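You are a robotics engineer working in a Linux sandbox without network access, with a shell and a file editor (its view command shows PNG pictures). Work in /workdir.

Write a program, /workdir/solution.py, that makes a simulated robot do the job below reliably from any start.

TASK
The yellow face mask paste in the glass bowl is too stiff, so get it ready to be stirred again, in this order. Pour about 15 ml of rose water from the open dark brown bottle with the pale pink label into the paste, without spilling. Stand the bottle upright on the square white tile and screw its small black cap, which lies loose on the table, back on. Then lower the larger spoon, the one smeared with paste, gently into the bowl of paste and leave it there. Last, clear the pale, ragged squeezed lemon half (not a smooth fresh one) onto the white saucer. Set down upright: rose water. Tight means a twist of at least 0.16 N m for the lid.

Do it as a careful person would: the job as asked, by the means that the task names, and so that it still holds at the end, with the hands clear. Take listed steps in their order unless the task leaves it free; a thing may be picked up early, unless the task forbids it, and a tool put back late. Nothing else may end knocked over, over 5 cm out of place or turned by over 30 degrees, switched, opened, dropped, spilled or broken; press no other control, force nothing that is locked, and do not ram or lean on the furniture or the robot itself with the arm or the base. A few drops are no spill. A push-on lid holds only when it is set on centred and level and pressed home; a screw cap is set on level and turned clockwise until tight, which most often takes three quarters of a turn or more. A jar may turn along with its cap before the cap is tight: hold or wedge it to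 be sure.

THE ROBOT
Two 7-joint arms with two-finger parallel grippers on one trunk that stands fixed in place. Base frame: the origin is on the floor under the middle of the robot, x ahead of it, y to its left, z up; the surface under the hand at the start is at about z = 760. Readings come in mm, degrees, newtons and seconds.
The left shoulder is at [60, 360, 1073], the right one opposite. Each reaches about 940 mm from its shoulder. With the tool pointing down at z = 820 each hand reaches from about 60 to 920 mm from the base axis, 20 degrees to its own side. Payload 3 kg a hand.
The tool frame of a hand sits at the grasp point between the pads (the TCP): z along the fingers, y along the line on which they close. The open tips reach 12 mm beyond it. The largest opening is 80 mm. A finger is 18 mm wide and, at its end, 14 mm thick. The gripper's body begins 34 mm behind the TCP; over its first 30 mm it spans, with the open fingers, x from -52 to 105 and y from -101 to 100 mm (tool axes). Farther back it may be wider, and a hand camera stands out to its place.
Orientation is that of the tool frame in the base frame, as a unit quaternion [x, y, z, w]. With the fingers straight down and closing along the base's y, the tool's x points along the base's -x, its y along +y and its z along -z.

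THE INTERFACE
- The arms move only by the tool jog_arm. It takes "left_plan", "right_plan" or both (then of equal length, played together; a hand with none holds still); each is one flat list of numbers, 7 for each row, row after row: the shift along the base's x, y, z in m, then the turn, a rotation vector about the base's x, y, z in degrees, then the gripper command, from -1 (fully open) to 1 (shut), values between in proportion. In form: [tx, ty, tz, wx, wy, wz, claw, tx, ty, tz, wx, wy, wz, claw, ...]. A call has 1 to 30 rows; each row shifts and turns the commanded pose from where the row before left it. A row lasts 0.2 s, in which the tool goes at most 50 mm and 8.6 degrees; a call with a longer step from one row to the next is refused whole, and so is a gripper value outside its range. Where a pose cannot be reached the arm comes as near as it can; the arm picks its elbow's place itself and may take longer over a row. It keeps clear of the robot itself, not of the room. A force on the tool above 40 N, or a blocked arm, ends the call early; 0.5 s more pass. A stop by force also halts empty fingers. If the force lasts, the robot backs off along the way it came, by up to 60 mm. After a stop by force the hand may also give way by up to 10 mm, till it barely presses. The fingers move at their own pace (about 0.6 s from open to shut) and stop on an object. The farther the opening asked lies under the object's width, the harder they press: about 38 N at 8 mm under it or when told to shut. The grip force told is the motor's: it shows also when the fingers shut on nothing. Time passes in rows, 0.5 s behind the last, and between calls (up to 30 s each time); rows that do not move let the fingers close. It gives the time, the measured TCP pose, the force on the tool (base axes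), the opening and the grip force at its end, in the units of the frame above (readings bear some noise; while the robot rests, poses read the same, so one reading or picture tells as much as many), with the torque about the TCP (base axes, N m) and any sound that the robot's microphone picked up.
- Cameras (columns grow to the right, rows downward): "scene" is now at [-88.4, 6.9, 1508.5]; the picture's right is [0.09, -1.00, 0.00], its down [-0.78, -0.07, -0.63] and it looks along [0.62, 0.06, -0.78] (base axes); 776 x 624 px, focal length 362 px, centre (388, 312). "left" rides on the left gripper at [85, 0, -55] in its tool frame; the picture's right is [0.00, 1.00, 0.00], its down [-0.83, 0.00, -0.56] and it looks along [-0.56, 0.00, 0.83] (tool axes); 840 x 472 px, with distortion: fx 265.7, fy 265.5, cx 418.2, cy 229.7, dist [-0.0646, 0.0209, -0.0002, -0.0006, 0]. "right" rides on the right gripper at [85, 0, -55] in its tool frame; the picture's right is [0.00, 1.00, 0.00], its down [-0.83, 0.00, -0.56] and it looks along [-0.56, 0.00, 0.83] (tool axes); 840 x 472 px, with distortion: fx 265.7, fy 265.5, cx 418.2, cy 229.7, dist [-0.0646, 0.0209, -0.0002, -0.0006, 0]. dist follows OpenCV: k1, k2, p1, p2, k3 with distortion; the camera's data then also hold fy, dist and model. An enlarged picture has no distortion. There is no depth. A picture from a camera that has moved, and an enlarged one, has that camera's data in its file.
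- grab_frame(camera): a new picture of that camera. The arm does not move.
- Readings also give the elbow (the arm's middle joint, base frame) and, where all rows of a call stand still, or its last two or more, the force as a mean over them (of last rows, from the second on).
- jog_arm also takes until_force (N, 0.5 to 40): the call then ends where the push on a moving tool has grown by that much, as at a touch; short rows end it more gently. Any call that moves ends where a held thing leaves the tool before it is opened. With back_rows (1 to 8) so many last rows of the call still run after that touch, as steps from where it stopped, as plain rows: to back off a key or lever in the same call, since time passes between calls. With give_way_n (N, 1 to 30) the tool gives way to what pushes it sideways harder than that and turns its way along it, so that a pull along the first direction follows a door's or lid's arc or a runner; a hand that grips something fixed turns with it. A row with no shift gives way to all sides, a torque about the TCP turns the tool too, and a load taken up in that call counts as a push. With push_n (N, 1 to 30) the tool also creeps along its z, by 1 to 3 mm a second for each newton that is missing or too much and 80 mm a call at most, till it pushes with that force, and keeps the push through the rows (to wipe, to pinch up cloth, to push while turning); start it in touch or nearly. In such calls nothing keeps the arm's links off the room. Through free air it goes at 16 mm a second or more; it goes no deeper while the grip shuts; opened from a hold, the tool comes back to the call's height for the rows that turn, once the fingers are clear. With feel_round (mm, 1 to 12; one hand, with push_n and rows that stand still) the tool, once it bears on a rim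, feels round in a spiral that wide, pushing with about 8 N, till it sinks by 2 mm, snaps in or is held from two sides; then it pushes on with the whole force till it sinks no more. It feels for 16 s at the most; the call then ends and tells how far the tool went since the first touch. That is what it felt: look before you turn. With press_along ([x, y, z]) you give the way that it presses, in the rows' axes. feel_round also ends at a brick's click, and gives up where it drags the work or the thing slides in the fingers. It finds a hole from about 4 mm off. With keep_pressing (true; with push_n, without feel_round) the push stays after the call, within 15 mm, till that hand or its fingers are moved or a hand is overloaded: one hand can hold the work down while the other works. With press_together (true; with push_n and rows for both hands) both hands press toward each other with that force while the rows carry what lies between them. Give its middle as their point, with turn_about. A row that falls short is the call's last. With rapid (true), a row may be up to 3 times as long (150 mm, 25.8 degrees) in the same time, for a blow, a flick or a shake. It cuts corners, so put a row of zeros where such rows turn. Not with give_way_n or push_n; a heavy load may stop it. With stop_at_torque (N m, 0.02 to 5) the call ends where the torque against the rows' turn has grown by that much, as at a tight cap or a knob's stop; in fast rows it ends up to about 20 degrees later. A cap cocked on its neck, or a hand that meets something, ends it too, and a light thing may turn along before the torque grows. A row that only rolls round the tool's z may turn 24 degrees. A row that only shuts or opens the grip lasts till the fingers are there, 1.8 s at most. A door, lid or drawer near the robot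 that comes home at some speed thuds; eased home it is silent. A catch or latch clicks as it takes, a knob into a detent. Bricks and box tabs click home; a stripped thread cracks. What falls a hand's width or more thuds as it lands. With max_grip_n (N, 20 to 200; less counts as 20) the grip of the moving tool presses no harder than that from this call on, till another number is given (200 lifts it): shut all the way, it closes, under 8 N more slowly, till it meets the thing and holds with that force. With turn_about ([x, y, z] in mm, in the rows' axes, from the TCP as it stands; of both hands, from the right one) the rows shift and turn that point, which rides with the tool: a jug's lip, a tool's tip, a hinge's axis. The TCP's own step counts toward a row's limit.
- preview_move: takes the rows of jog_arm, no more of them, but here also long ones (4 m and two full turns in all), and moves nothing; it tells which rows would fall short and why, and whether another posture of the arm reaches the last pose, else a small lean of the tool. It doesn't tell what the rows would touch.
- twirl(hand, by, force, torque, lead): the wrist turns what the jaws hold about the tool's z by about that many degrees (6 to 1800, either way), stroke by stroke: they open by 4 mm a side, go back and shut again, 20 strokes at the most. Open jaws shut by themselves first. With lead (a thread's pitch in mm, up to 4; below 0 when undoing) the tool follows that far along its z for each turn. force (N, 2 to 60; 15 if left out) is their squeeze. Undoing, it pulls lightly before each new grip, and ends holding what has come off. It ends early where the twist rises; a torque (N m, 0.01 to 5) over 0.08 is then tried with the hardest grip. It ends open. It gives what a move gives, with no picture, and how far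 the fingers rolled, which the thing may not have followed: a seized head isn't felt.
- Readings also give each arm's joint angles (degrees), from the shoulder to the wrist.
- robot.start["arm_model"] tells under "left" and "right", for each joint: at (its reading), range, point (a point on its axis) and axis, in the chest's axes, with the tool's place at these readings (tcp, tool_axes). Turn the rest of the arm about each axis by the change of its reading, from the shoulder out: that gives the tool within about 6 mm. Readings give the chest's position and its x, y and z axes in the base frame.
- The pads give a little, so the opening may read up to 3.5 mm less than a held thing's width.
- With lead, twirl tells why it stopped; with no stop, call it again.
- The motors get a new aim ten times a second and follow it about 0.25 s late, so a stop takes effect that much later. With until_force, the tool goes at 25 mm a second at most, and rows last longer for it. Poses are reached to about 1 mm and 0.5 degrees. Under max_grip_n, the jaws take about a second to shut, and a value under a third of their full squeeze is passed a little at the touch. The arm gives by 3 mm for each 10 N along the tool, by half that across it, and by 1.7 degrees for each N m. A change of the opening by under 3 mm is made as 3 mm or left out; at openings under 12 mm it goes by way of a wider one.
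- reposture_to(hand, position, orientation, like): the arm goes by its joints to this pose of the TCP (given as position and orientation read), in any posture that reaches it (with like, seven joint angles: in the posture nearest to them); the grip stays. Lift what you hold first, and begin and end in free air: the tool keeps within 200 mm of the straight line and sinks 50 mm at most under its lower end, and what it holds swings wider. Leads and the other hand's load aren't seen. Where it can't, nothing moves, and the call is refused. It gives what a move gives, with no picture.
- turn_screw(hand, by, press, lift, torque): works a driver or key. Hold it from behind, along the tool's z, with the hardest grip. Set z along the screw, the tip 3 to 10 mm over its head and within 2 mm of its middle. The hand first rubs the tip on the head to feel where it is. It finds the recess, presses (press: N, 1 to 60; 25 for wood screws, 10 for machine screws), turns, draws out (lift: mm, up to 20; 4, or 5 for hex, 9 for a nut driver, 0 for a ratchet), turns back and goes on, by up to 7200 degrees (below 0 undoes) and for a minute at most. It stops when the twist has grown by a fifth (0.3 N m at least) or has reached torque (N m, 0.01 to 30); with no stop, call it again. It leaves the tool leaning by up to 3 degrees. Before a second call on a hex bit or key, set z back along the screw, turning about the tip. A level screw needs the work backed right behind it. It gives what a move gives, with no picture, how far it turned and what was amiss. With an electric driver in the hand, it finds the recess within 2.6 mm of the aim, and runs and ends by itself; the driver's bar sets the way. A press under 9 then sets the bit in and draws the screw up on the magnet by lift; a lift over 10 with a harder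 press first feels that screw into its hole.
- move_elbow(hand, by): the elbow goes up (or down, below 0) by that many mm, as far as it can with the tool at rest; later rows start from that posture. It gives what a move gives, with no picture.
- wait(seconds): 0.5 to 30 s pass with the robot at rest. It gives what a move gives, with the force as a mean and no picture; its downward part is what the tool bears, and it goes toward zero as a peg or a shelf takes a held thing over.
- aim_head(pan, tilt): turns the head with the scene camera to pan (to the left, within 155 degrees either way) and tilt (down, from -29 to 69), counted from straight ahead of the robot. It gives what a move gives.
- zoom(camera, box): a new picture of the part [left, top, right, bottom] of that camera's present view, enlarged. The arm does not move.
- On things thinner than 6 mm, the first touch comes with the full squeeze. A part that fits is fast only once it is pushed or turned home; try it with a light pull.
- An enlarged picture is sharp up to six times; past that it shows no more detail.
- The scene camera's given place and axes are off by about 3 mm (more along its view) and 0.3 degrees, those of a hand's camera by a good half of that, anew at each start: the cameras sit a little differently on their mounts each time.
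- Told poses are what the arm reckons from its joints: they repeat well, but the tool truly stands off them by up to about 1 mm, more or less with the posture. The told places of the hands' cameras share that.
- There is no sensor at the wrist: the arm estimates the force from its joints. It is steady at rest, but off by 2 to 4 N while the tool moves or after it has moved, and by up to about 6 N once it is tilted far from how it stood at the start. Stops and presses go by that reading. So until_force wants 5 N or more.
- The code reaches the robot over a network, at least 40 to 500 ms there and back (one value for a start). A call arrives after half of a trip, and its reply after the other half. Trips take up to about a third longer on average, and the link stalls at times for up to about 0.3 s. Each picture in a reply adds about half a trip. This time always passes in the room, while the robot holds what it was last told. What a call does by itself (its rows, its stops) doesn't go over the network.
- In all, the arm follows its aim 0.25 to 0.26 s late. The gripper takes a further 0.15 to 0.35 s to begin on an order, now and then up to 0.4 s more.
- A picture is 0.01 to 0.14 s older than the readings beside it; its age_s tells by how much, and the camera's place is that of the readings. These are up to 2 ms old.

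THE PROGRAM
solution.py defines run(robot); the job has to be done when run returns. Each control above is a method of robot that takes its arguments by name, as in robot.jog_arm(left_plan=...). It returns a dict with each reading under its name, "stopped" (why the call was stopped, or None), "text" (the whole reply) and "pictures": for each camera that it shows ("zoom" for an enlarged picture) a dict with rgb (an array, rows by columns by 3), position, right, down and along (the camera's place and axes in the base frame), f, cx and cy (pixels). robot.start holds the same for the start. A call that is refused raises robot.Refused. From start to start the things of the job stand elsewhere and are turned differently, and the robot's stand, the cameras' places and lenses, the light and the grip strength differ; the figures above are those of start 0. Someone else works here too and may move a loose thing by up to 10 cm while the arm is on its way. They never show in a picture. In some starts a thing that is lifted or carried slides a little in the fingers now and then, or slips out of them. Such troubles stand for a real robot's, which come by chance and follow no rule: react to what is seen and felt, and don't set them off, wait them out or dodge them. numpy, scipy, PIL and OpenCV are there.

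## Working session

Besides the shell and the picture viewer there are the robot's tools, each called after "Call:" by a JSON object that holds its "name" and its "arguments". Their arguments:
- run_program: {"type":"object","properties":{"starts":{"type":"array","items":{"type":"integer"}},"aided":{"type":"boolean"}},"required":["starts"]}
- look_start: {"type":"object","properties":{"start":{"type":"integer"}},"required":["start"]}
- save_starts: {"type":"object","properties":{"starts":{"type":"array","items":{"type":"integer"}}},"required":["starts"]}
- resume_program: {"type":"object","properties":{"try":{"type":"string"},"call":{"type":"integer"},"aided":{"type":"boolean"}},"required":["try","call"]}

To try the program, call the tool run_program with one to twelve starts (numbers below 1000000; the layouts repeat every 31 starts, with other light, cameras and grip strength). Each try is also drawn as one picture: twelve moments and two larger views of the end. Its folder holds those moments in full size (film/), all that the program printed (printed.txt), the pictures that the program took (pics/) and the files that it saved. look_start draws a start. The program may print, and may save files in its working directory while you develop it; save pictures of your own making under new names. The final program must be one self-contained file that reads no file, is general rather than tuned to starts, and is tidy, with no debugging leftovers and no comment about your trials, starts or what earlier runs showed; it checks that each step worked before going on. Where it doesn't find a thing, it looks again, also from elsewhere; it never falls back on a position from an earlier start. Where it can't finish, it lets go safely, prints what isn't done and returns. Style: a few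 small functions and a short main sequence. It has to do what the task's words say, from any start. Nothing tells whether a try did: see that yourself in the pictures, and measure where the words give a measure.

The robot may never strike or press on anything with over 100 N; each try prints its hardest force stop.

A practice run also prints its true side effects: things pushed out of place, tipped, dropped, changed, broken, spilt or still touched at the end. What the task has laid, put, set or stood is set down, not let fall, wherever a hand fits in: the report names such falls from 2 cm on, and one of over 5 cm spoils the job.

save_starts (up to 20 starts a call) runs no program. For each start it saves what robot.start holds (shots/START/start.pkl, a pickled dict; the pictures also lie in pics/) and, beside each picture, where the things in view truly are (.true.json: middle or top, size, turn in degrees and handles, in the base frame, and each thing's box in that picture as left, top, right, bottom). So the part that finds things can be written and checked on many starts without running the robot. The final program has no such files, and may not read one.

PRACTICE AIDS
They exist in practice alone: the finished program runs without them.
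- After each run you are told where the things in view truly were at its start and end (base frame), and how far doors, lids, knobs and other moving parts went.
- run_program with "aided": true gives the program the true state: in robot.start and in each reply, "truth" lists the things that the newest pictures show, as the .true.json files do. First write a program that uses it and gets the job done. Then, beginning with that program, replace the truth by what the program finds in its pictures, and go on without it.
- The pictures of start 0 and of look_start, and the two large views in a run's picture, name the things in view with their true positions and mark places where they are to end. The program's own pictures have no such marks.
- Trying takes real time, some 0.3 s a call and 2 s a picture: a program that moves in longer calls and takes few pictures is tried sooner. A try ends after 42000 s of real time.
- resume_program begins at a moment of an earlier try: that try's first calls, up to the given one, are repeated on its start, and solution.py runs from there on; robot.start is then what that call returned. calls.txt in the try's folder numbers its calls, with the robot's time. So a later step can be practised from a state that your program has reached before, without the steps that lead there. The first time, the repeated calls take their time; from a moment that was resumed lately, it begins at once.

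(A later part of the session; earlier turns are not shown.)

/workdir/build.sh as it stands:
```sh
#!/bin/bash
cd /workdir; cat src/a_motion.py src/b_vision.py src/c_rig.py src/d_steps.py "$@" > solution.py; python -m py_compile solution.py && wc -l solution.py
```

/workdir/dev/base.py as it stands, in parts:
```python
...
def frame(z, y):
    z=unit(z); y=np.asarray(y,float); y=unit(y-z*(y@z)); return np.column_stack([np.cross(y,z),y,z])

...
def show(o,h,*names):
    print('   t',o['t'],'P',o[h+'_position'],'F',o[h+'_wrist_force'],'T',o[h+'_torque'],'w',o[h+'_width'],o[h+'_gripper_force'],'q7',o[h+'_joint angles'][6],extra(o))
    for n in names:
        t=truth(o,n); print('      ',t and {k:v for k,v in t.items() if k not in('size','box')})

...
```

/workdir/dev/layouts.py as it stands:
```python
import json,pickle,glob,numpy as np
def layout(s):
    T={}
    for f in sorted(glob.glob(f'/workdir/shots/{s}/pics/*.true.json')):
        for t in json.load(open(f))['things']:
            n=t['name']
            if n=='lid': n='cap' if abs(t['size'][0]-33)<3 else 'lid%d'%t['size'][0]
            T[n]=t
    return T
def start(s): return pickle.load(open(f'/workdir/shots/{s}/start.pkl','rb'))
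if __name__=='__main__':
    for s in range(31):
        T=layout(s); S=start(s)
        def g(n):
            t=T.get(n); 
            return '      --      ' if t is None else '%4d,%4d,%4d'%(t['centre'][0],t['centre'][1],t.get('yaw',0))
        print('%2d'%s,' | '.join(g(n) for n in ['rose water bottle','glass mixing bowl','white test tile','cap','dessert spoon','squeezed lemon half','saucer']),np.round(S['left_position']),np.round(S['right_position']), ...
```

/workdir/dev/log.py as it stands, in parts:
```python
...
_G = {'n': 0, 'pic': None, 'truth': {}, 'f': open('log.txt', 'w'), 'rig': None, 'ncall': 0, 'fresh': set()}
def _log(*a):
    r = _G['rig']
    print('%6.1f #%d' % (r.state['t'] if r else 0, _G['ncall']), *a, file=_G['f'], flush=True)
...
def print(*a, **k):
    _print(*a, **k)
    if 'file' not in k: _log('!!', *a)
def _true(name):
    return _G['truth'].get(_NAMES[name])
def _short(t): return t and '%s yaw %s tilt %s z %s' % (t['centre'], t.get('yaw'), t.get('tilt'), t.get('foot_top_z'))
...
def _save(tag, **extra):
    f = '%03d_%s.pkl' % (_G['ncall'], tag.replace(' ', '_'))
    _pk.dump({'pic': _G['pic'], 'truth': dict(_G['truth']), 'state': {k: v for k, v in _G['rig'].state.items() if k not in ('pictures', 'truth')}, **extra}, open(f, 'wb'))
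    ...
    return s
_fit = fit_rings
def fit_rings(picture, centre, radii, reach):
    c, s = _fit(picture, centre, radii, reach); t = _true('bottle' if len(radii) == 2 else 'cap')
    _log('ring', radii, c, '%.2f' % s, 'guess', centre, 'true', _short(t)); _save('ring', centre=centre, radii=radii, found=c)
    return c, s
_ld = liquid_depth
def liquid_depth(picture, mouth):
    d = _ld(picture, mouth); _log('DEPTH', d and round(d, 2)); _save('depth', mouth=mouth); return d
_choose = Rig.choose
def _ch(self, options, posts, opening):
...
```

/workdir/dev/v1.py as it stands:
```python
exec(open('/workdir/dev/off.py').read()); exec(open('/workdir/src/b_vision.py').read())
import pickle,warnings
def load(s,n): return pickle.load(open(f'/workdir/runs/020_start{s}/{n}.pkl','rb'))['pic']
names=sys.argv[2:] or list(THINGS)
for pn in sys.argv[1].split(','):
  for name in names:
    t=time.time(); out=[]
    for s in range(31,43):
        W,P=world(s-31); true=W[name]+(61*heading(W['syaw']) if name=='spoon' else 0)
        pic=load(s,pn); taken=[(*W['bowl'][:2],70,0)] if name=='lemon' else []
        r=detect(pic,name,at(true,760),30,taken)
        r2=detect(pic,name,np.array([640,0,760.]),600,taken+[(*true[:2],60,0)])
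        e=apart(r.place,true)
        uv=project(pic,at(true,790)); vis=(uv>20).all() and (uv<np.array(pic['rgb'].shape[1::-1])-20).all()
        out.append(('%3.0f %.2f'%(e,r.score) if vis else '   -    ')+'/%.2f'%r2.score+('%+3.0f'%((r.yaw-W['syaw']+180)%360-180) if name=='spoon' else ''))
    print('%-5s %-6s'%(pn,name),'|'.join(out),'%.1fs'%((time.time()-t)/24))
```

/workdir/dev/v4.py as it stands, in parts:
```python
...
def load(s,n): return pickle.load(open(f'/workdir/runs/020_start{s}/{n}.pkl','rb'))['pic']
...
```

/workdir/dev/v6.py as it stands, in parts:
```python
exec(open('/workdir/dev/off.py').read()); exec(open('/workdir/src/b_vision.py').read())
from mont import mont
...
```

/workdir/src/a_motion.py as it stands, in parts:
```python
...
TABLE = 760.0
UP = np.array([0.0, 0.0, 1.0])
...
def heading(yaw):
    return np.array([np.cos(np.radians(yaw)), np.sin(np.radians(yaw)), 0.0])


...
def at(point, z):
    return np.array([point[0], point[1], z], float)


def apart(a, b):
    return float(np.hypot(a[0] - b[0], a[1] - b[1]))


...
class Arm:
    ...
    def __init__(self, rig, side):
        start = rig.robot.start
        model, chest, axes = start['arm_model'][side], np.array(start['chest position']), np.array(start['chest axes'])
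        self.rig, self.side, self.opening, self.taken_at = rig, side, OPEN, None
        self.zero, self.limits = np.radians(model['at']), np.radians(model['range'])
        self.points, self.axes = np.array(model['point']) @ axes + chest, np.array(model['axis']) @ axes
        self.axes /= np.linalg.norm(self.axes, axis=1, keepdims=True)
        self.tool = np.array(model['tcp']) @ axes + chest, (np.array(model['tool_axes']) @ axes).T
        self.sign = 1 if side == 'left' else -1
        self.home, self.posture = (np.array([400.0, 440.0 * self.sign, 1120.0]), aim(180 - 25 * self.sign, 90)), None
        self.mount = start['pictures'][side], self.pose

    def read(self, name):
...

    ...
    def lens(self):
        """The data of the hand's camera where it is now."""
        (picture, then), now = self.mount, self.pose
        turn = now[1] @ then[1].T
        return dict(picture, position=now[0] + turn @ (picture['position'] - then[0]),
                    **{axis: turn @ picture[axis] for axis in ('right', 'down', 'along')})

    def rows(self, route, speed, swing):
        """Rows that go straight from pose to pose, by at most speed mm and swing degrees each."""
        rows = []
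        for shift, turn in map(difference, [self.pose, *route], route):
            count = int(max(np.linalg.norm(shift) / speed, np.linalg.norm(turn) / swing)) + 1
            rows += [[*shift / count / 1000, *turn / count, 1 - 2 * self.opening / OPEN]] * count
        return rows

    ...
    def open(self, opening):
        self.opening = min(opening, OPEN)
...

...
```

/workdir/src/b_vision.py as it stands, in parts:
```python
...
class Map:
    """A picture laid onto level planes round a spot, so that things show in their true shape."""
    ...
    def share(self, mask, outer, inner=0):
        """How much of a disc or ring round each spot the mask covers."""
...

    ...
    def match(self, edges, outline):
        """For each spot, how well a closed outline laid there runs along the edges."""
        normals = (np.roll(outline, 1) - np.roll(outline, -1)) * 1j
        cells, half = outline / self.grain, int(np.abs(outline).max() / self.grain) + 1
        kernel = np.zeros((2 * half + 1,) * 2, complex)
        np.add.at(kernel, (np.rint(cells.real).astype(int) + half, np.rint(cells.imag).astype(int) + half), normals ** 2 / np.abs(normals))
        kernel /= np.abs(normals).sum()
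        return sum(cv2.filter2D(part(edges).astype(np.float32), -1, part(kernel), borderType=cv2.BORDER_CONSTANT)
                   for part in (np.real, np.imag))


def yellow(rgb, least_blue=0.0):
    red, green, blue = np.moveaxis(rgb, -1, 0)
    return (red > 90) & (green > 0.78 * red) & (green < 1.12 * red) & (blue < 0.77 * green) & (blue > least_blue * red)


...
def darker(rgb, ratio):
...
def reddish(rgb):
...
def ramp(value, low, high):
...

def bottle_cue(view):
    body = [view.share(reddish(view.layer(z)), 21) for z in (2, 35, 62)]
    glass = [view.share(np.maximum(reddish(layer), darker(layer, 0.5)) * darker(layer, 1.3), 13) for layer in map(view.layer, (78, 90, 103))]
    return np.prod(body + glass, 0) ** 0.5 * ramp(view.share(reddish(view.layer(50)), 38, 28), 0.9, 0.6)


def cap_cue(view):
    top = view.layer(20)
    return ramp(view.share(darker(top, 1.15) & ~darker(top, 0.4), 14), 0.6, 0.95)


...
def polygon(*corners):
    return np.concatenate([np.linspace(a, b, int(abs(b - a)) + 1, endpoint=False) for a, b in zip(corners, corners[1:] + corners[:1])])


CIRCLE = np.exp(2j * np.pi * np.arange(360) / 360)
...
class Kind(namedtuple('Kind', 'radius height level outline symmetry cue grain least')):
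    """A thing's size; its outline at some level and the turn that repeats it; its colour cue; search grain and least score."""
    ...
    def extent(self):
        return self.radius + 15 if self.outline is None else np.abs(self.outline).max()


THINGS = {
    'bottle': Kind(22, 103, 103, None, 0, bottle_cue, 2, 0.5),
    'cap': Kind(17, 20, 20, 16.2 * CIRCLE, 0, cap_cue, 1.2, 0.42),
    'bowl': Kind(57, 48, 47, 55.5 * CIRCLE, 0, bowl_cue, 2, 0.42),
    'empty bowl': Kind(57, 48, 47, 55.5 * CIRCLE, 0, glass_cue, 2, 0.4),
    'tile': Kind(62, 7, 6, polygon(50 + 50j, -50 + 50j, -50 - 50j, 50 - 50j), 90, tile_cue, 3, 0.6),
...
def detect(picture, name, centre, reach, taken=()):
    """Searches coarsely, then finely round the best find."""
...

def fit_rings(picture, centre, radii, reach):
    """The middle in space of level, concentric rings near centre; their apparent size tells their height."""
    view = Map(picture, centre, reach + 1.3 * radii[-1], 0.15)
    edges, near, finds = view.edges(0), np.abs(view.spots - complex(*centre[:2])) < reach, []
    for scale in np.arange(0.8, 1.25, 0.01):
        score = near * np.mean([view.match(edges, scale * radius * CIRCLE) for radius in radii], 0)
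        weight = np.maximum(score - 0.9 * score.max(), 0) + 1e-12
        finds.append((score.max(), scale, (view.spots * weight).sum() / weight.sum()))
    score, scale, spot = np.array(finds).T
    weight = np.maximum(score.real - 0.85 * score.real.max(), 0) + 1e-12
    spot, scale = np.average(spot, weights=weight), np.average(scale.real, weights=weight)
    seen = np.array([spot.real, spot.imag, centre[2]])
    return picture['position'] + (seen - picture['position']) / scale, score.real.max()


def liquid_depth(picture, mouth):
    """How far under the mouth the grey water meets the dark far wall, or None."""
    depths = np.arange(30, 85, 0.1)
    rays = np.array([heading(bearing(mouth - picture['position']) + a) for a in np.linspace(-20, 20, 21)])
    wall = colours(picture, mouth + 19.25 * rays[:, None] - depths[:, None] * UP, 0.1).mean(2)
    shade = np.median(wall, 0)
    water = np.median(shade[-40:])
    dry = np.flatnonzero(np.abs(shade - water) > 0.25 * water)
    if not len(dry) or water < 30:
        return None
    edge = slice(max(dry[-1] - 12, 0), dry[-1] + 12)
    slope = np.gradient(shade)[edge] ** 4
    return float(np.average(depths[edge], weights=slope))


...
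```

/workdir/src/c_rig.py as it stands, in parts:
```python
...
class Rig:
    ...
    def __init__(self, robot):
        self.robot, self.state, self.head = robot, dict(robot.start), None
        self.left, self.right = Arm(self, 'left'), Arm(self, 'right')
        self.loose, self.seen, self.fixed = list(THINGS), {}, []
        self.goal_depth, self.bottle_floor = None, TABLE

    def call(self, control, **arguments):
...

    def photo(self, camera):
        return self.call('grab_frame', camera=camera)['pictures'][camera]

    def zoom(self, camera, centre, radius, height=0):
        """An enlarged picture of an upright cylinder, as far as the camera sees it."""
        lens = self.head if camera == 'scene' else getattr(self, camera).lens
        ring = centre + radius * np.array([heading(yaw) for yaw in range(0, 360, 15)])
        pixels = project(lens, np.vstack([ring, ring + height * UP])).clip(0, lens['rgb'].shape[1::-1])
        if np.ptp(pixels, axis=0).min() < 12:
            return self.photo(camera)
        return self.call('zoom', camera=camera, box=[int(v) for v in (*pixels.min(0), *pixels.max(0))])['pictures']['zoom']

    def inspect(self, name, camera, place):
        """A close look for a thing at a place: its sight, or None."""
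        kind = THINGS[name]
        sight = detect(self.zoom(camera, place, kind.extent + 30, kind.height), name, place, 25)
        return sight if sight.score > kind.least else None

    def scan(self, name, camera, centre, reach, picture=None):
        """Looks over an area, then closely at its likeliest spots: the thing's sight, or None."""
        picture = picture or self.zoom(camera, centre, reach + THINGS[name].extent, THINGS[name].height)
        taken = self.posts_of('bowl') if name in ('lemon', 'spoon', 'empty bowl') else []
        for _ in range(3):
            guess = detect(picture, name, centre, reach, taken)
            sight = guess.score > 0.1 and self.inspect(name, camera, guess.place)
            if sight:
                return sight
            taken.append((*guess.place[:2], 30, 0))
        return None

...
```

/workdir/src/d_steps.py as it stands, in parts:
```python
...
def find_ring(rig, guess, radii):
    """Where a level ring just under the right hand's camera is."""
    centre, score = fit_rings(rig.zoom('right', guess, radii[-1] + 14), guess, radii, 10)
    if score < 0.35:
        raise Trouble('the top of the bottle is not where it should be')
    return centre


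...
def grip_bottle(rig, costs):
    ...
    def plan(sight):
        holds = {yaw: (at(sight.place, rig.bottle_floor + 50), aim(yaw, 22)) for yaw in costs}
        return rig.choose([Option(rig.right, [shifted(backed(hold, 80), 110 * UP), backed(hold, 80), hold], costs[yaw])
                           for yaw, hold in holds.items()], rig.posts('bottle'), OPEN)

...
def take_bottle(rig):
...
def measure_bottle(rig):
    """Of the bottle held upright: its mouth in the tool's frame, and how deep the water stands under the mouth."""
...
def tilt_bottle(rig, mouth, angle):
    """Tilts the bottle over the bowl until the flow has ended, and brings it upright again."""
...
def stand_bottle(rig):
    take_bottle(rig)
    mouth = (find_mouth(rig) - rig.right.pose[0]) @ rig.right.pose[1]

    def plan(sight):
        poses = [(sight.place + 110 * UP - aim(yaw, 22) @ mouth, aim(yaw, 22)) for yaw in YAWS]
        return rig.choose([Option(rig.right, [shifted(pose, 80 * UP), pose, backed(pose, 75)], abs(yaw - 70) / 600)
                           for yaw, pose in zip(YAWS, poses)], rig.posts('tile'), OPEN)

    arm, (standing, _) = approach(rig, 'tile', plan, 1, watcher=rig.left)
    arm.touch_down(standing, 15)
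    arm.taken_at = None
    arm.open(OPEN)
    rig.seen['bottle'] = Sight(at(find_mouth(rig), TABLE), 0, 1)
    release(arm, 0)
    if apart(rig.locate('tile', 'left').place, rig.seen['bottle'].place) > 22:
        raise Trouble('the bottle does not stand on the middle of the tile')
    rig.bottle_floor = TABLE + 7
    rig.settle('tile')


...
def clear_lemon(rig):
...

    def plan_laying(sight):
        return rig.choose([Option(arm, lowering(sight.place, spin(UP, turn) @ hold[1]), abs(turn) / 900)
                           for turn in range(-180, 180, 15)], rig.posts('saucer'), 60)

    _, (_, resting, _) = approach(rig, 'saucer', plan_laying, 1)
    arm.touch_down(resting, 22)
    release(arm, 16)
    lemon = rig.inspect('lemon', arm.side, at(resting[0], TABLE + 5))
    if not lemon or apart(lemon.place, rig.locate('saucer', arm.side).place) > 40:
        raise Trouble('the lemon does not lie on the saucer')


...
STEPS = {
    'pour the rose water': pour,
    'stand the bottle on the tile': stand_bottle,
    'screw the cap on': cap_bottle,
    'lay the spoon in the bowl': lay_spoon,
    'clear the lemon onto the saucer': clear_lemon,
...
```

View /workdir/m1.png

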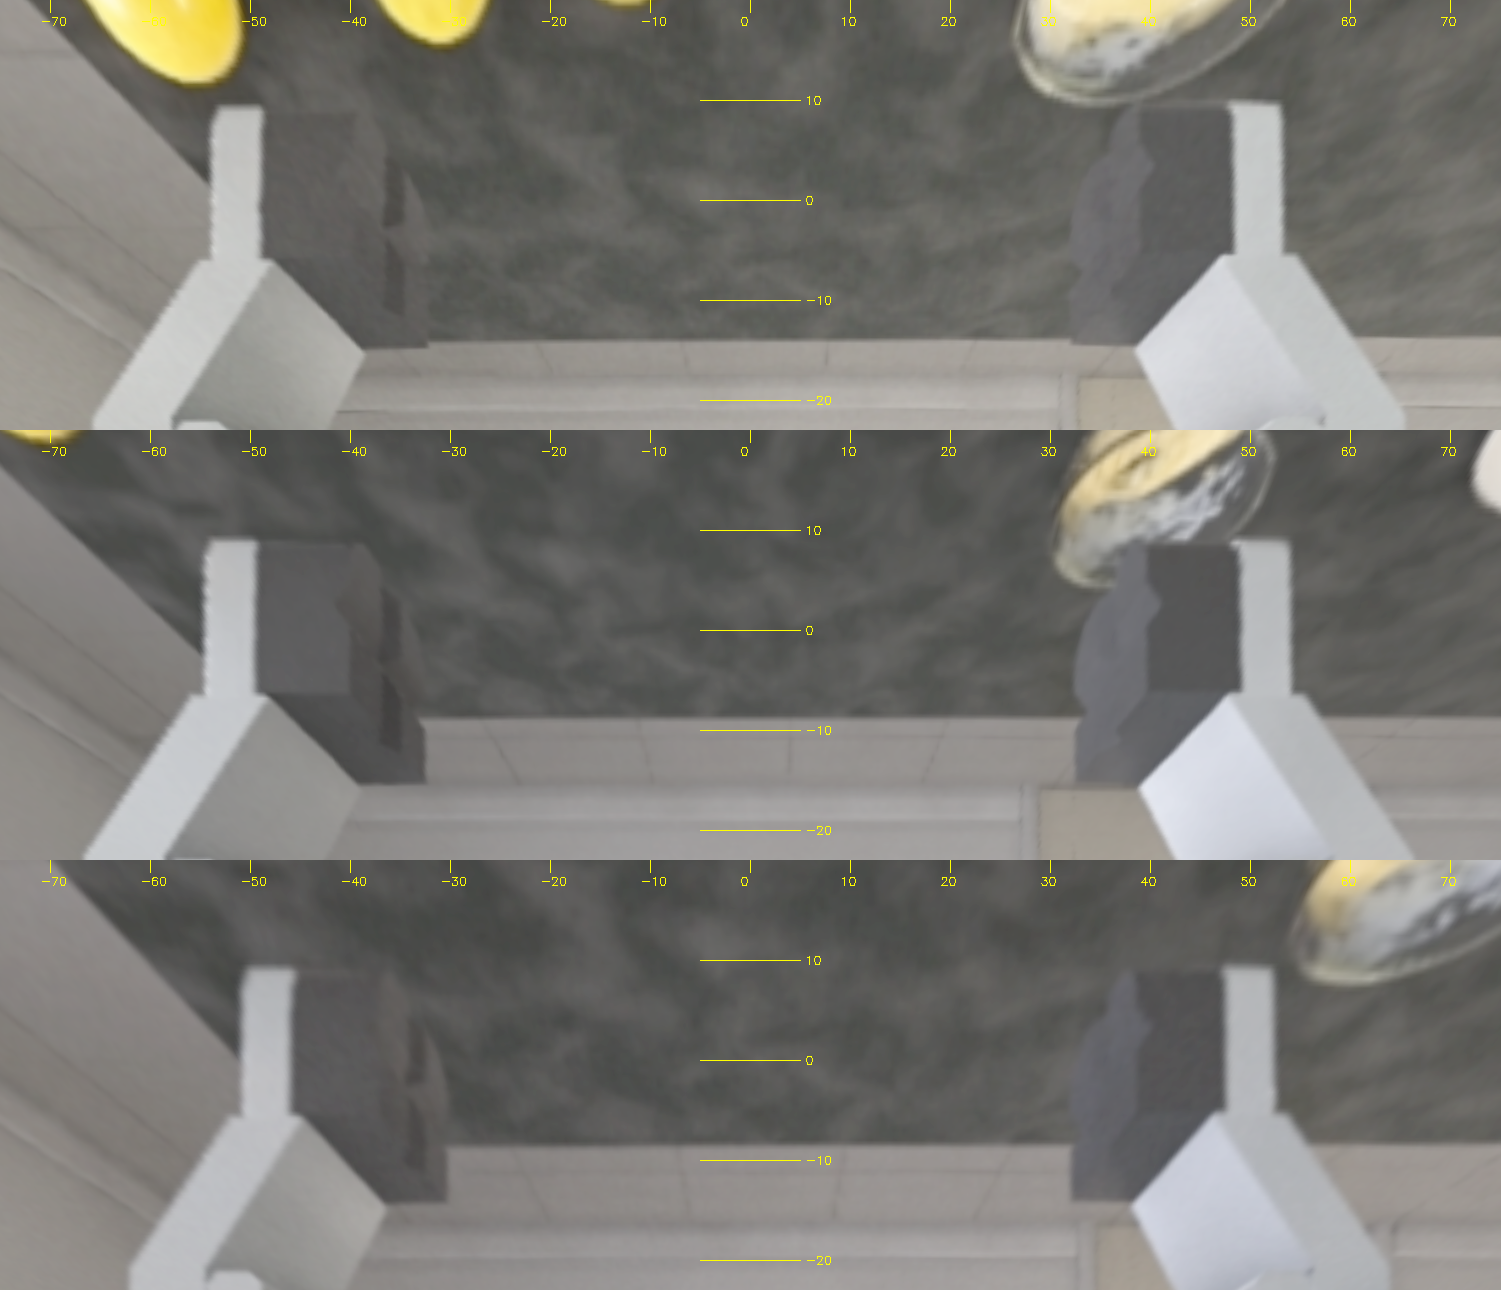

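```bash
cd /workdir && python - <<'EOF'
s=open('src/b_vision.py').read()
old=s[s.index('def fit_rings('):s.index('def liquid_depth(')]
new='''def fit(picture, centre, outlines, reach, grain, span):
    """The place in space of level outlines near centre, and their score; their apparent size tells their height."""
    view = Map(picture, centre, reach + span * np.abs(outlines).max() + 10 * grain, grain)
    edges, near, finds = view.edges(0), np.abs(view.spots - complex(*centre[:2])) < reach, []
    for scale in np.geomspace(1 / span, span, 41):
        score = near * view.match(edges, scale * np.array(outlines))
        weight = np.maximum(score - 0.9 * score.max(), 0) + 1e-12
        finds.append((score.max(), scale, (view.spots * weight).sum() / weight.sum()))
    score, scale, spot = np.array(finds).T
    weight = np.maximum(score.real - 0.85 * score.real.max(), 0) + 1e-12
    spot, scale = np.average(spot, weights=weight), np.average(scale.real, weights=weight)
    seen = np.array([spot.real, spot.imag, centre[2]])
    return picture['position'] + (seen - picture['position']) / scale, score.real.max()


def reframed(picture, origin, axes):
    """The picture with its camera's data told in another frame."""
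    return dict(picture, position=(picture['position'] - origin) @ axes, **{key: picture[key] @ axes for key in ('right', 'down', 'along')})


def mounting_error(picture, pose):
    """How far a hand's camera sits from its told place, in the tool's frame, as the open fingers in its picture show."""
    side = polygon(38.6 - 14.8j, 47.6 - 5.8j, 48.3 - 5.8j, 48.3 + 9.4j, 53.2 + 9.4j, 53.2 - 5.8j, 54.8 - 5.8j, 65.5 - 21.5j)
    seen, score = fit(reframed(picture, pose[0], pose[1][:, [1, 2, 0]]), 9 * UP, [side, -side.conj()], 8, 0.4, 1.1)
    return np.roll(9 * UP - seen, 1) * (score > 0.3), score


'''
s=s.replace(old,new)
s=s.replace('''        """For each spot, how well a closed outline laid there runs along the edges."""
        normals = (np.roll(outline, 1) - np.roll(outline, -1)) * 1j''','''        """For each spot, how well closed outlines laid there run along the edges."""
        normals = (np.roll(outline, 1, -1) - np.roll(outline, -1, -1)) * 1j''')
s=s.replace("int(abs(b - a)) + 1, endpoint=False)","int(2 * abs(b - a)) + 1, endpoint=False)")
s=s.replace("(blue < 0.77 * green)","(blue < np.maximum(0.77 * green, 2 * green - 275))")
open('src/b_vision.py','w').write(s)
EOF
cat > dev/v7.py <<'EOF'
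exec(open('/workdir/dev/off.py').read()); exec(open('/workdir/src/b_vision.py').read())
import pickle
E=[]; t=time.time()
for n in range(31):
    S=start(n)
    for side in('left','right'):
        pose=np.array(S[side+'_position']),Rotation.from_quat(S[side+'_orientation']).as_matrix()
        e,sc=mounting_error(S['pictures'][side],pose); E.append([*e,sc])
E=np.array(E); np.set_printoptions(precision=2); print((time.time()-t)/62,E[::2].mean(0),E[1::2].mean(0),E.std(0),E.min(0),E.max(0))
for s in (31,33,35,36):
  for n,side in (('lhome','left'),('rhome','right'),('rmid','right')):
    d=pickle.load(open(f'/workdir/runs/020_start{s}/{n}.pkl','rb')); S=d['state']
    pose=np.array(S[side+'_position']),Rotation.from_quat(S[side+'_orientation']).as_matrix()
    print(s,n,*mounting_error(d['pic'],pose))
EOF
python dev/v7.py
```

```text
0.8529748185988395 [-2.42  1.15  1.3   0.61] [-1.4  -0.53  0.97  0.61] [1.65 1.24 1.72 0.02] [-6.17 -2.49 -2.93  0.58] [2.74 3.65 4.59 0.64]
31 lhome [-1.    0.99 -0.45] 0.5347377061843872
31 rhome [-1.98 -0.21  1.64] 0.5387649536132812
31 rmid [-1.55 -0.62  1.52] 0.5943164825439453
33 lhome [-3.61  0.97  1.13] 0.5313250422477722
33 rhome [-2.64 -4.55 -0.07] 0.6209183931350708
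33 rmid [-2.57 -4.17 -0.79] 0.6216636300086975
35 lhome [-3.76  0.75 -0.35] 0.5481666922569275
35 rhome [-1.96  0.59  0.57] 0.6269229650497437
35 rmid [-1.84  0.77  1.03] 0.6272860765457153
36 lhome [-2.73  2.6   1.19] 0.4980003833770752
36 rhome [-0.09 -1.18  2.98] 0.6346269845962524
36 rmid [ 0.02 -1.38  2.22] 0.5597404837608337
```

```bash
cd /workdir && python - <<'EOF'
s=open('src/b_vision.py').read()
s=s.replace('''    seen, score = fit(reframed(picture, pose[0], pose[1][:, [1, 2, 0]]), 9 * UP, [side, -side.conj()], 8, 0.4, 1.1)
    return np.roll(9 * UP - seen, 1) * (score > 0.3), score
''','''    true = np.array([0, -1.1, 10.9])
    seen, score = fit(reframed(picture, pose[0], pose[1][:, [1, 2, 0]]), true, [side, -side.conj()], 8, 0.4, 1.1)
    return np.roll(true - seen, 1) * (score > 0.3)
''')
old=s[s.index('def bottle_cue('):s.index('def cap_cue(')]
new='''def bottle_cue(view):
    def glass(z, radius):
        layer = view.layer(z)
        return view.share(np.maximum(reddish(layer) * darker(layer, 1.5), darker(layer, 0.5)), radius)

    body = [view.share(np.maximum(reddish(layer), ~darker(layer, 1.8)), 21) for layer in map(view.layer, (2, 35))]
    return ramp(np.prod(body, 0) * (glass(66, 20) * glass(80, 14) * glass(103, 13)) ** 0.5, 0, 0.4)


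'''
s=s.replace(old,new)
s=s.replace("Kind(22, 103, 103, None, 0, bottle_cue, 2, 0.5)","Kind(22, 103, 103, 12.5 * CIRCLE, 0, bottle_cue, 1.5, 0.4)")
s=s.replace("return self.radius + 15 if self.outline is None else np.abs(self.outline).max()","return self.radius + 15 if self.outline is None else max(self.radius, np.abs(self.outline).max())")
open('src/b_vision.py','w').write(s)
EOF
cat > dev/v8.py <<'EOF'
# re-run the detector on saved close looks:  v8.py name glob...
exec(open('/workdir/dev/off.py').read()); exec(open('/workdir/src/b_vision.py').read())
import pickle,glob
N={'bottle': 'rose water bottle', 'bowl': 'glass mixing bowl', 'tile': 'white test tile', 'spoon': 'dessert spoon','lemon': 'squeezed lemon half', 'saucer': 'saucer', 'cap': 'cap', 'empty bowl': 'empty glass bowl'}
name=sys.argv[1]; R={}
for g in sys.argv[2:]:
  for f in sorted(glob.glob(f'/workdir/runs/{g}/*_{name}_*.pkl')):
    d=pickle.load(open(f,'rb'))
    if d.get('name')!=name or d['reach']>30 or N[name] not in d['truth']: continue
    t=d['truth'][N[name]]; true=np.array(t['centre'],float)+(61*heading(t['yaw']) if name=='spoon' else 0)
    s=detect(d['pic'],name,d['centre'],25)
    R.setdefault((f.split('/')[-2],f.split('_')[-1][:-4]),[]).append('%s:%s%.0f/%.2f'%(f.split('/')[-1][:3],'' if apart(d['centre'],true)<25 else 'X',apart(s.place,true),s.score))
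for k,v in R.items(): print(*k,' '.join(v[:12]))
EOF
python dev/v8.py bottle '021*'; python dev/v8.py bowl '021*'; python dev/v1.py all,z1,rhome,rmid bottle; python dev/v1.py all bowl lemon
```

```text
021_start31 scene 006:2/0.83 089:13/0.59 122:13/0.59 156:13/0.59 189:13/0.59
021_start31 right 038:2/0.84 040:1/0.86 111:10/0.57 144:10/0.54 178:10/0.56 211:11/0.54
021_start33 scene 006:10/0.73 080:5/0.65 111:5/0.68 159:5/0.66 190:5/0.67
021_start33 right 018:4/0.79 020:5/0.88 098:5/0.58 129:9/0.56 131:9/0.59 133:12/0.53 137:5/0.57 140:5/0.55 142:15/0.64 146:5/0.56 177:5/0.58 208:9/0.55
021_start31 scene 008:4/0.61 009:X4/0.60 010:X340/0.27 091:X339/0.26 092:X290/0.13 093:23/0.29 124:X340/0.26 125:X290/0.13 126:23/0.29 158:X340/0.26 159:23/0.28 160:X290/0.13
021_start31 right 023:X305/0.21 034:1/0.81
021_start31 left 028:X333/0.08 029:X311/0.12 051:2/0.86 053:2/0.85 056:2/0.65 058:3/0.84 060:2/0.83 064:X3/0.82
021_start33 scene 008:11/0.85 082:11/0.81 113:11/0.81 161:11/0.81 192:11/0.81
021_start33 left 031:3/0.86 034:3/0.68 036:3/0.85 038:3/0.83 048:3/0.68 051:3/0.68 053:3/0.85 055:3/0.83
all   bottle   1 0.69/0.01|  6 0.54/0.04| 10 0.55/0.03|  7 0.77/0.05| 12 0.51/0.27|  3 0.69/0.07|  6 0.67/0.04|  6 0.72/0.02|  1 0.84/0.08| 12 0.79/0.02|  4 0.56/0.03|  4 0.70/0.03 0.6s
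z1    bottle   2 0.80/0.00|  4 0.64/0.00|  9 0.48/0.00|  7 0.83/0.00|   -    /0.02| 25 0.27/0.00|  6 0.73/0.00| 22 0.10/0.00|  1 0.87/0.01| 12 0.85/0.01|   -    /-0.00|   -    /0.01 0.5s
rhome bottle   4 0.72/0.09|  3 0.60/0.03|  5 0.71/0.03|  5 0.72/0.01|  6 0.85/0.07|  5 0.64/0.01|  6 0.68/0.03|  2 0.54/0.24| 28 0.00/0.02|  7 0.80/0.06|  4 0.82/0.00|  2 0.72/0.00 0.6s
rmid  bottle   2 0.21/0.00| 14 0.28/0.08| 22 0.33/0.10|  3 0.50/0.00|  3 0.54/0.01|  3 0.64/0.03| 11 0.58/0.11|  2 0.74/0.02|  2 0.75/0.03|  3 0.77/0.03| 23 0.35/0.09|  2 0.67/0.02 0.5s
all   bowl     6 0.72/0.36|  4 0.79/0.18| 12 0.76/0.18|  5 0.75/0.19| 12 0.76/0.48|  1 0.79/0.18|  8 0.72/0.17|  9 0.71/0.09|  5 0.73/0.15| 18 0.66/0.19|  8 0.87/0.16|  7 0.71/0.17 0.1s
all   lemon    6 0.99/0.59|  5 0.97/0.09|  8 0.97/0.23|  4 0.98/0.40| 11 1.00/0.31|  1 0.97/0.08|  4 0.96/0.11| 10 0.97/0.03|  3 0.95/0.00| 15 1.00/0.16|  9 0.96/0.00|  3 0.98/0.02 0.1s
```

```bash
cd /workdir && python - <<'EOF'
s=open('src/a_motion.py').read()
s=s.replace("        self.mount = start['pictures'][side], self.pose\n","""        self.camera = reframed(start['pictures'][side], *self.pose)
        self.camera_error = mounting_error(self.camera)
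""")
old=s[s.index("        (picture, then), now = self.mount"):s.index("    def rows(")]
s=s.replace(old,"""        position, rotation = self.pose
        return reframed(self.camera, -position @ rotation, rotation.T)

""")
open('src/a_motion.py','w').write(s)
s=open('src/b_vision.py').read()
s=s.replace("def mounting_error(picture, pose):","def mounting_error(picture):")
s=s.replace("fit(reframed(picture, pose[0], pose[1][:, [1, 2, 0]]), true,","fit(reframed(picture, 0, np.eye(3)[:, [1, 2, 0]]), true,")
s=s.replace("depths = np.arange(30, 85, 0.1)","depths = np.arange(30, 102, 0.1)")
open('src/b_vision.py','w').write(s)
s=open('src/c_rig.py').read()
old=s[s.index("    def photo("):s.index("    def zoom(")]
s=s.replace(old,'''    def photo(self, camera, box=None):
        """A new picture, or the enlarged part of one, with a hand camera's place put right."""
        reply = self.call('zoom', camera=camera, box=box) if box else self.call('grab_frame', camera=camera)
        picture = reply['pictures']['zoom' if box else camera]
        if camera == 'scene':
            return picture
        arm = getattr(self, camera)
        return dict(picture, position=picture['position'] + arm.pose[1] @ arm.camera_error)

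''')
old=s[s.index("        if np.ptp(pixels"):s.index("    def inspect(")]
s=s.replace(old,'''        box = [int(v) for v in (*pixels.min(0), *pixels.max(0))]
        return self.photo(camera, box if np.ptp(pixels, axis=0).min() > 12 else None)

''')
s=s.replace("        self.goal_depth, self.bottle_floor = None, TABLE\n","        self.floors, self.goal_depth = dict.fromkeys(THINGS, TABLE), None\n")
s=s.replace("        kind = THINGS[name]\n        sight = detect(self.zoom","        kind, place = THINGS[name], at(place, self.floors[name])\n        sight = detect(self.zoom")
s=s.replace("guess = detect(picture, name, centre, reach, taken)","guess = detect(picture, name, at(centre, self.floors[name]), reach, taken)")
open('src/c_rig.py','w').write(s)
s=open('src/d_steps.py').read()
s=s.replace("rig.bottle_floor = TABLE + 7","rig.floors['bottle'] = TABLE + 7").replace("rig.bottle_floor","rig.floors['bottle']")
s=s.replace("fit_rings(rig.zoom('right', guess, radii[-1] + 14), guess, radii, 10)","fit(rig.zoom('right', guess, radii[-1] + 14), guess, np.outer(radii, CIRCLE), 10, 0.15, 1.25)")
s=s.replace("""    lemon = rig.inspect('lemon', arm.side, at(resting[0], TABLE + 5))""","""    lemon = rig.inspect('lemon', arm.side, resting[0])""")
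open('src/d_steps.py','w').write(s)
s=open('dev/log.py').read()
old=s[s.index("_fit = fit_rings"):s.index("_ld = liquid_depth")]
s=s.replace(old,'''_fit = fit
def fit(picture, centre, outlines, *a):
    c, s = _fit(picture, centre, outlines, *a)
    if _G['rig'] is None:
        _log('camera error', (centre - c)[[2, 0, 1]], '%.2f' % s); return c, s
    t = _true('bottle' if len(outlines) == 2 else 'cap')
    _log('mouth' if len(outlines) == 2 else 'captop', c, '%.2f' % s, 'guess', centre, 'true', _short(t)); _save('ring', centre=centre, outlines=outlines, found=c)
    return c, s
''')
open('dev/log.py','w').write(s)
EOF
cat > dev/ladder.py <<'EOF'


def pour(rig):
    take_bottle(rig)
    mouth, depth = measure_bottle(rig)
    angle = np.interp(depth, (30, 46.5, 60, 80), (62, 73, 78, 86))
    for k in range(9):
        angle += (2, 0, 2, 2, 2, 0, 3, 3, 3)[k] if k else 2
        tilt_bottle(rig, mouth, angle)
        mouth, depth = measure_bottle(rig)
        if depth > 84:
            break
STEPS['pour the rose water'] = pour
EOF
./build.sh dev/ladder.py dev/log.py
```

```text
1126 solution.py
```

Call:
{"name": "run_program", "arguments": {"starts": [32,33,34,35], "aided": true}}

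```text
start 32: the program ran to its end; ended at 514 s after 280 calls; force stops 0; side effects: none; picture: runs/022_start32/film.png
truly, at the start (base frame, mm): rose water bottle middle [594.0, -227.0, 811.0], turned 132.0 degrees; glass mixing bowl middle [820.0, -79.0, 784.0], turned 73.0 degrees; white test tile middle [508.0, -89.0, 763.0], turned 178.0 degrees; dessert spoon middle [591.0, 180.0, 767.0], turned 167.0 degrees; squeezed lemon half middle [568.0, 25.0, 775.0]; saucer middle [826.0, 137.0, 770.0], turned 96.0 degrees; empty glass bowl middle [575.0, 375.0, 784.0], turned 90.0 degrees; dial middle [415.0, 385.0, 808.0], turned to 0.0 degrees (shut 0.0, open 355.0); lid middle [390.0, -90.0, 770.0], turned 90.0 degrees; teaspoon middle [435.0, -535.0, 767.0], turned 98.0 degrees; kitchen timer middle [415.0, 385.0, 777.0], turned 70.0 degrees; lid middle [565.0, 500.0, 842.0], turned 90.0 degrees; lid middle [305.0, -555.0, 841.0], turned 110.0 degrees; fresh lemon half middle [735.0, -455.0, 774.0]
truly, at the end (base frame, mm): rose water bottle middle [510.0, -92.0, 818.0], turned 117.0 degrees; glass mixing bowl middle [820.0, -79.0, 784.0], turned 73.0 degrees; white test tile middle [508.0, -89.0, 763.0], turned 178.0 degrees; dessert spoon middle [591.0, 180.0, 767.0], turned 167.0 degrees; squeezed lemon half middle [568.0, 25.0, 775.0]; saucer middle [826.0, 137.0, 770.0], turned 96.0 degrees; lid middle [305.0, -555.0, 841.0], turned 110.0 degrees; dial middle [415.0, 385.0, 808.0], turned to 0.0 degrees (shut 0.0, open 355.0); lid middle [565.0, 500.0, 842.0], turned 90.0 degrees; kitchen timer middle [415.0, 385.0, 777.0], turned 70.0 degrees; cornflour tub middle [305.0, -555.0, 801.0], turned 110.0 degrees; kitchen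 scale middle [365.0, 535.0, 769.0], turned 90.0 degrees; teaspoon middle [435.0, -535.0, 767.0], turned 98.0 degrees; lid middle [310.0, -675.0, 852.0], turned 125.0 degrees; small glass jar middle [565.0, 500.0, 803.0], turned 90.0 degrees; kitchen scale tare button middle [451.0, 590.0, 779.0], slid to -0.0 (shut 0.0, open 2.0)
truly, parts that move: dial turns from 0 (shut) to 355 (open) degrees: 0 at the start, 0 to 0 on the way, 0 at the end; kitchen scale tare button slides from 0 (shut) to 2 (open) mm: -0 at the start, -0 to -0 on the way, -0 at the end
Trying to lay the spoon in the bowl: there is no free way for the hand
Trying to lay the spoon in the bowl: there is no free way for the hand
Trying to lay the spoon in the bowl: there is no free way for the hand
Trying to lay the spoon in the bowl: there is no free way for the hand
Not done: lay the spoon in the bowl; clear the lemon onto the saucer

start 33: the program ran to its end; ended at 576 s after 390 calls; force stops 0; side effects: none; picture: runs/022_start33/film.png
truly, at the start (base frame, mm): rose water bottle middle [569.0, -248.0, 811.0], turned 38.0 degrees; glass mixing bowl middle [816.0, -71.0, 784.0], turned 4.0 degrees; white test tile middle [512.0, -106.0, 763.0], turned 52.0 degrees; dessert spoon middle [371.0, 127.0, 767.0], turned -82.0 degrees; squeezed lemon half middle [568.0, 25.0, 775.0]; saucer middle [776.0, 176.0, 770.0], turned -129.0 degrees; empty glass bowl middle [575.0, 375.0, 784.0], turned 90.0 degrees; lid middle [390.0, -90.0, 770.0], turned 90.0 degrees; lid middle [565.0, 500.0, 842.0], turned 90.0 degrees; teaspoon middle [435.0, -535.0, 767.0], turned 98.0 degrees; dial middle [415.0, 385.0, 808.0], turned to 0.0 degrees (shut 0.0, open 355.0);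 lid middle [305.0, -555.0, 841.0], turned 110.0 degrees; kitchen timer middle [415.0, 385.0, 777.0], turned 70.0 degrees; small glass jar middle [565.0, 500.0, 803.0], turned 90.0 degrees; fresh lemon half middle [735.0, -455.0, 774.0]; cornflour tub middle [305.0, -555.0, 801.0], turned 110.0 degrees
truly, at the end (base frame, mm): rose water bottle middle [511.0, -104.0, 818.0], turned 35.0 degrees; glass mixing bowl middle [816.0, -71.0, 784.0], turned 4.0 degrees; white test tile middle [512.0, -106.0, 763.0], turned 52.0 degrees; dessert spoon middle [371.0, 127.0, 767.0], turned -82.0 degrees; squeezed lemon half middle [568.0, 25.0, 775.0]; saucer middle [776.0, 176.0, 770.0], turned -129.0 degrees; lid middle [305.0, -555.0, 841.0], turned 110.0 degrees; dial middle [415.0, 385.0, 808.0], turned to 0.0 degrees (shut 0.0, open 355.0); lid middle [565.0, 500.0, 842.0], turned 90.0 degrees; kitchen timer middle [415.0, 385.0, 777.0], turned 70.0 degrees; cornflour tub middle [305.0, -555.0, 801.0], turned 110.0 degrees; kitchen scale middle [365.0, 535.0, 769.0], turned 90.0 degrees; teaspoon middle [435.0, -535.0, 767.0], turned 98.0 degrees; lid middle [310.0, -675.0, 852.0], turned 125.0 degrees; small glass jar middle [565.0, 500.0, 803.0], turned 90.0 degrees; kitchen scale tare button middle [451.0, 590.0, 779.0], slid to -0.0 (shut 0.0, open 2.0)
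truly, parts that move: dial turns from 0 (shut) to 355 (open) degrees: 0 at the start, 0 to 0 on the way, 0 at the end; kitchen scale tare button slides from 0 (shut) to 2 (open) mm: -0 at the start, -0 to -0 on the way, -0 at the end
Trying to screw the cap on: the left hand fell short of its aim
Trying to screw the cap on: the cap is nowhere to be seen
Trying to screw the cap on: the cap is nowhere to be seen
Trying to screw the cap on: the cap is nowhere to be seen
Not done: screw the cap on; lay the spoon in the bowl; clear the lemon onto the saucer

start 34: the program ran to its end; ended at 437 s after 322 calls; force stops 0; side effects: spoon is still touched; picture: runs/022_start34/film.png
truly, at the start (base frame, mm): rose water bottle middle [373.0, -97.0, 811.0], turned -30.0 degrees; glass mixing bowl middle [771.0, -71.0, 784.0], turned -132.0 degrees; white test tile middle [519.0, -190.0, 763.0], turned 81.0 degrees; dessert spoon middle [396.0, 273.0, 767.0], turned -35.0 degrees; squeezed lemon half middle [568.0, 125.0, 775.0]; saucer middle [765.0, 193.0, 770.0], turned -170.0 degrees; fresh lemon half middle [735.0, -355.0, 774.0]; empty glass bowl middle [575.0, 475.0, 784.0], turned 90.0 degrees; dial middle [415.0, 485.0, 808.0], turned to 0.0 degrees (shut 0.0, open 355.0); fresh lemon half middle [756.0, -445.0, 773.0]; teaspoon middle [435.0, -435.0, 767.0], turned 98.0 degrees
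truly, at the end (base frame, mm): rose water bottle middle [520.0, -189.0, 818.0], turned -65.0 degrees; glass mixing bowl middle [771.0, -71.0, 784.0], turned -132.0 degrees; white test tile middle [519.0, -190.0, 763.0], turned 81.0 degrees; dessert spoon middle [396.0, 273.0, 886.0], turned -35.0 degrees; squeezed lemon half middle [568.0, 125.0, 775.0]; saucer middle [765.0, 193.0, 770.0], turned -170.0 degrees; dial middle [415.0, 485.0, 808.0], turned to 0.0 degrees (shut 0.0, open 355.0); kitchen timer middle [415.0, 485.0, 777.0], turned 70.0 degrees; empty glass bowl middle [575.0, 475.0, 784.0], turned 90.0 degrees; lid middle [565.0, 600.0, 842.0], turned 90.0 degrees; kitchen scale middle [365.0, 635.0, 769.0], turned 90.0 degrees; small glass jar middle [565.0, 600.0, 803.0], turned 90.0 degrees; kitchen scale tare button middle [451.0, 690.0, 779.0], slid to -0.0 (shut 0.0, open 2.0)
truly, parts that move: dial turns from 0 (shut) to 355 (open) degrees: 0 at the start, 0 to 0 on the way, 0 at the end; kitchen scale tare button slides from 0 (shut) to 2 (open) mm: -0 at the start, -0 to -0 on the way, -0 at the end
Trying to lay the spoon in the bowl: there is no free way for the hand
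While clearing the hands: the right hand fell short of its aim
While clearing the hands: the right hand fell short of its aim
Trying to lay the spoon in the bowl: the right hand fell short of its aim
While clearing the hands: the right hand fell short of its aim
While clearing the hands: the right hand fell short of its aim
Trying to lay the spoon in the bowl: the right hand fell short of its aim
While clearing the hands: the right hand fell short of its aim
While clearing the hands: the right hand fell short of its aim
Trying to lay the spoon in the bowl: the right hand fell short of its aim
While clearing the hands: the right hand fell short of its aim
While clearing the hands: the right hand fell short of its aim
While clearing the hands: the right hand fell short of its aim
While clearing the hands: the right hand fell short of its aim
Not done: lay the spoon in the bowl; clear the lemon onto the saucer

start 35: the program ran to its end; ended at 239 s after 168 calls; force stops 0; side effects: none; picture: runs/022_start35/film.png
truly, at the start (base frame, mm): rose water bottle middle [730.0, -258.0, 811.0], turned -19.0 degrees; glass mixing bowl middle [792.0, -62.0, 784.0], turned -26.0 degrees; white test tile middle [569.0, -188.0, 763.0], turned -46.0 degrees; dessert spoon middle [511.0, 309.0, 767.0], turned -128.0 degrees; squeezed lemon half middle [718.0, 125.0, 775.0]; saucer middle [949.0, 341.0, 770.0], turned 124.0 degrees; lid middle [455.0, -455.0, 841.0], turned 110.0 degrees; dial middle [565.0, 485.0, 808.0], turned to 0.0 degrees (shut 0.0, open 355.0); empty glass bowl middle [725.0, 475.0, 784.0], turned 90.0 degrees; kitchen timer middle [565.0, 485.0, 777.0], turned 70.0 degrees; cornflour tub middle [455.0, -455.0, 801.0],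 turned 110.0 degrees; lid middle [540.0, 10.0, 770.0], turned 90.0 degrees; teaspoon middle [585.0, -435.0, 767.0], turned 98.0 degrees; lid middle [460.0, -575.0, 852.0], turned 125.0 degrees; lid middle [715.0, 600.0, 842.0], turned 90.0 degrees; small glass jar middle [715.0, 600.0, 803.0], turned 90.0 degrees
truly, at the end (base frame, mm): rose water bottle middle [732.0, -259.0, 811.0], turned -18.0 degrees; glass mixing bowl middle [792.0, -62.0, 784.0], turned -26.0 degrees; white test tile middle [569.0, -188.0, 763.0], turned -46.0 degrees; dessert spoon middle [511.0, 309.0, 767.0], turned -128.0 degrees; squeezed lemon half middle [718.0, 125.0, 775.0]; saucer middle [949.0, 341.0, 770.0], turned 124.0 degrees; lid middle [455.0, -455.0, 841.0], turned 110.0 degrees; lid middle [460.0, -575.0, 852.0], turned 125.0 degrees; cornflour tub middle [455.0, -455.0, 801.0], turned 110.0 degrees; honey jar middle [460.0, -575.0, 808.0], turned 125.0 degrees; dial middle [565.0, 485.0, 808.0], turned to 0.0 degrees (shut 0.0, open 355.0); lid middle [575.0, -585.0, 829.0], turned 130.0 degrees; kitchen timer middle [565.0, 485.0, 777.0], turned 70.0 degrees; turmeric jar middle [575.0, -585.0, 796.0], turned 130.0 degrees; teaspoon middle [585.0, -435.0, 767.0], turned 98.0 degrees; kitchen scale middle [515.0, 635.0, 769.0], turned 90.0 degrees
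truly, parts that move: dial turns from 0 (shut) to 355 (open) degrees: 0 at the start, 0 to 0 on the way, 0 at the end
Trying to pour the rose water: the bowl is no longer to be seen where it was
Trying to pour the rose water: the bowl is no longer to be seen where it was
Trying to pour the rose water: the bowl is no longer to be seen where it was
Trying to pour the rose water: the bowl is no longer to be seen where it was
Not done: pour the rose water; stand the bottle on the tile; screw the cap on; lay the spoon in the bowl; clear the lemon onto the saucer
```

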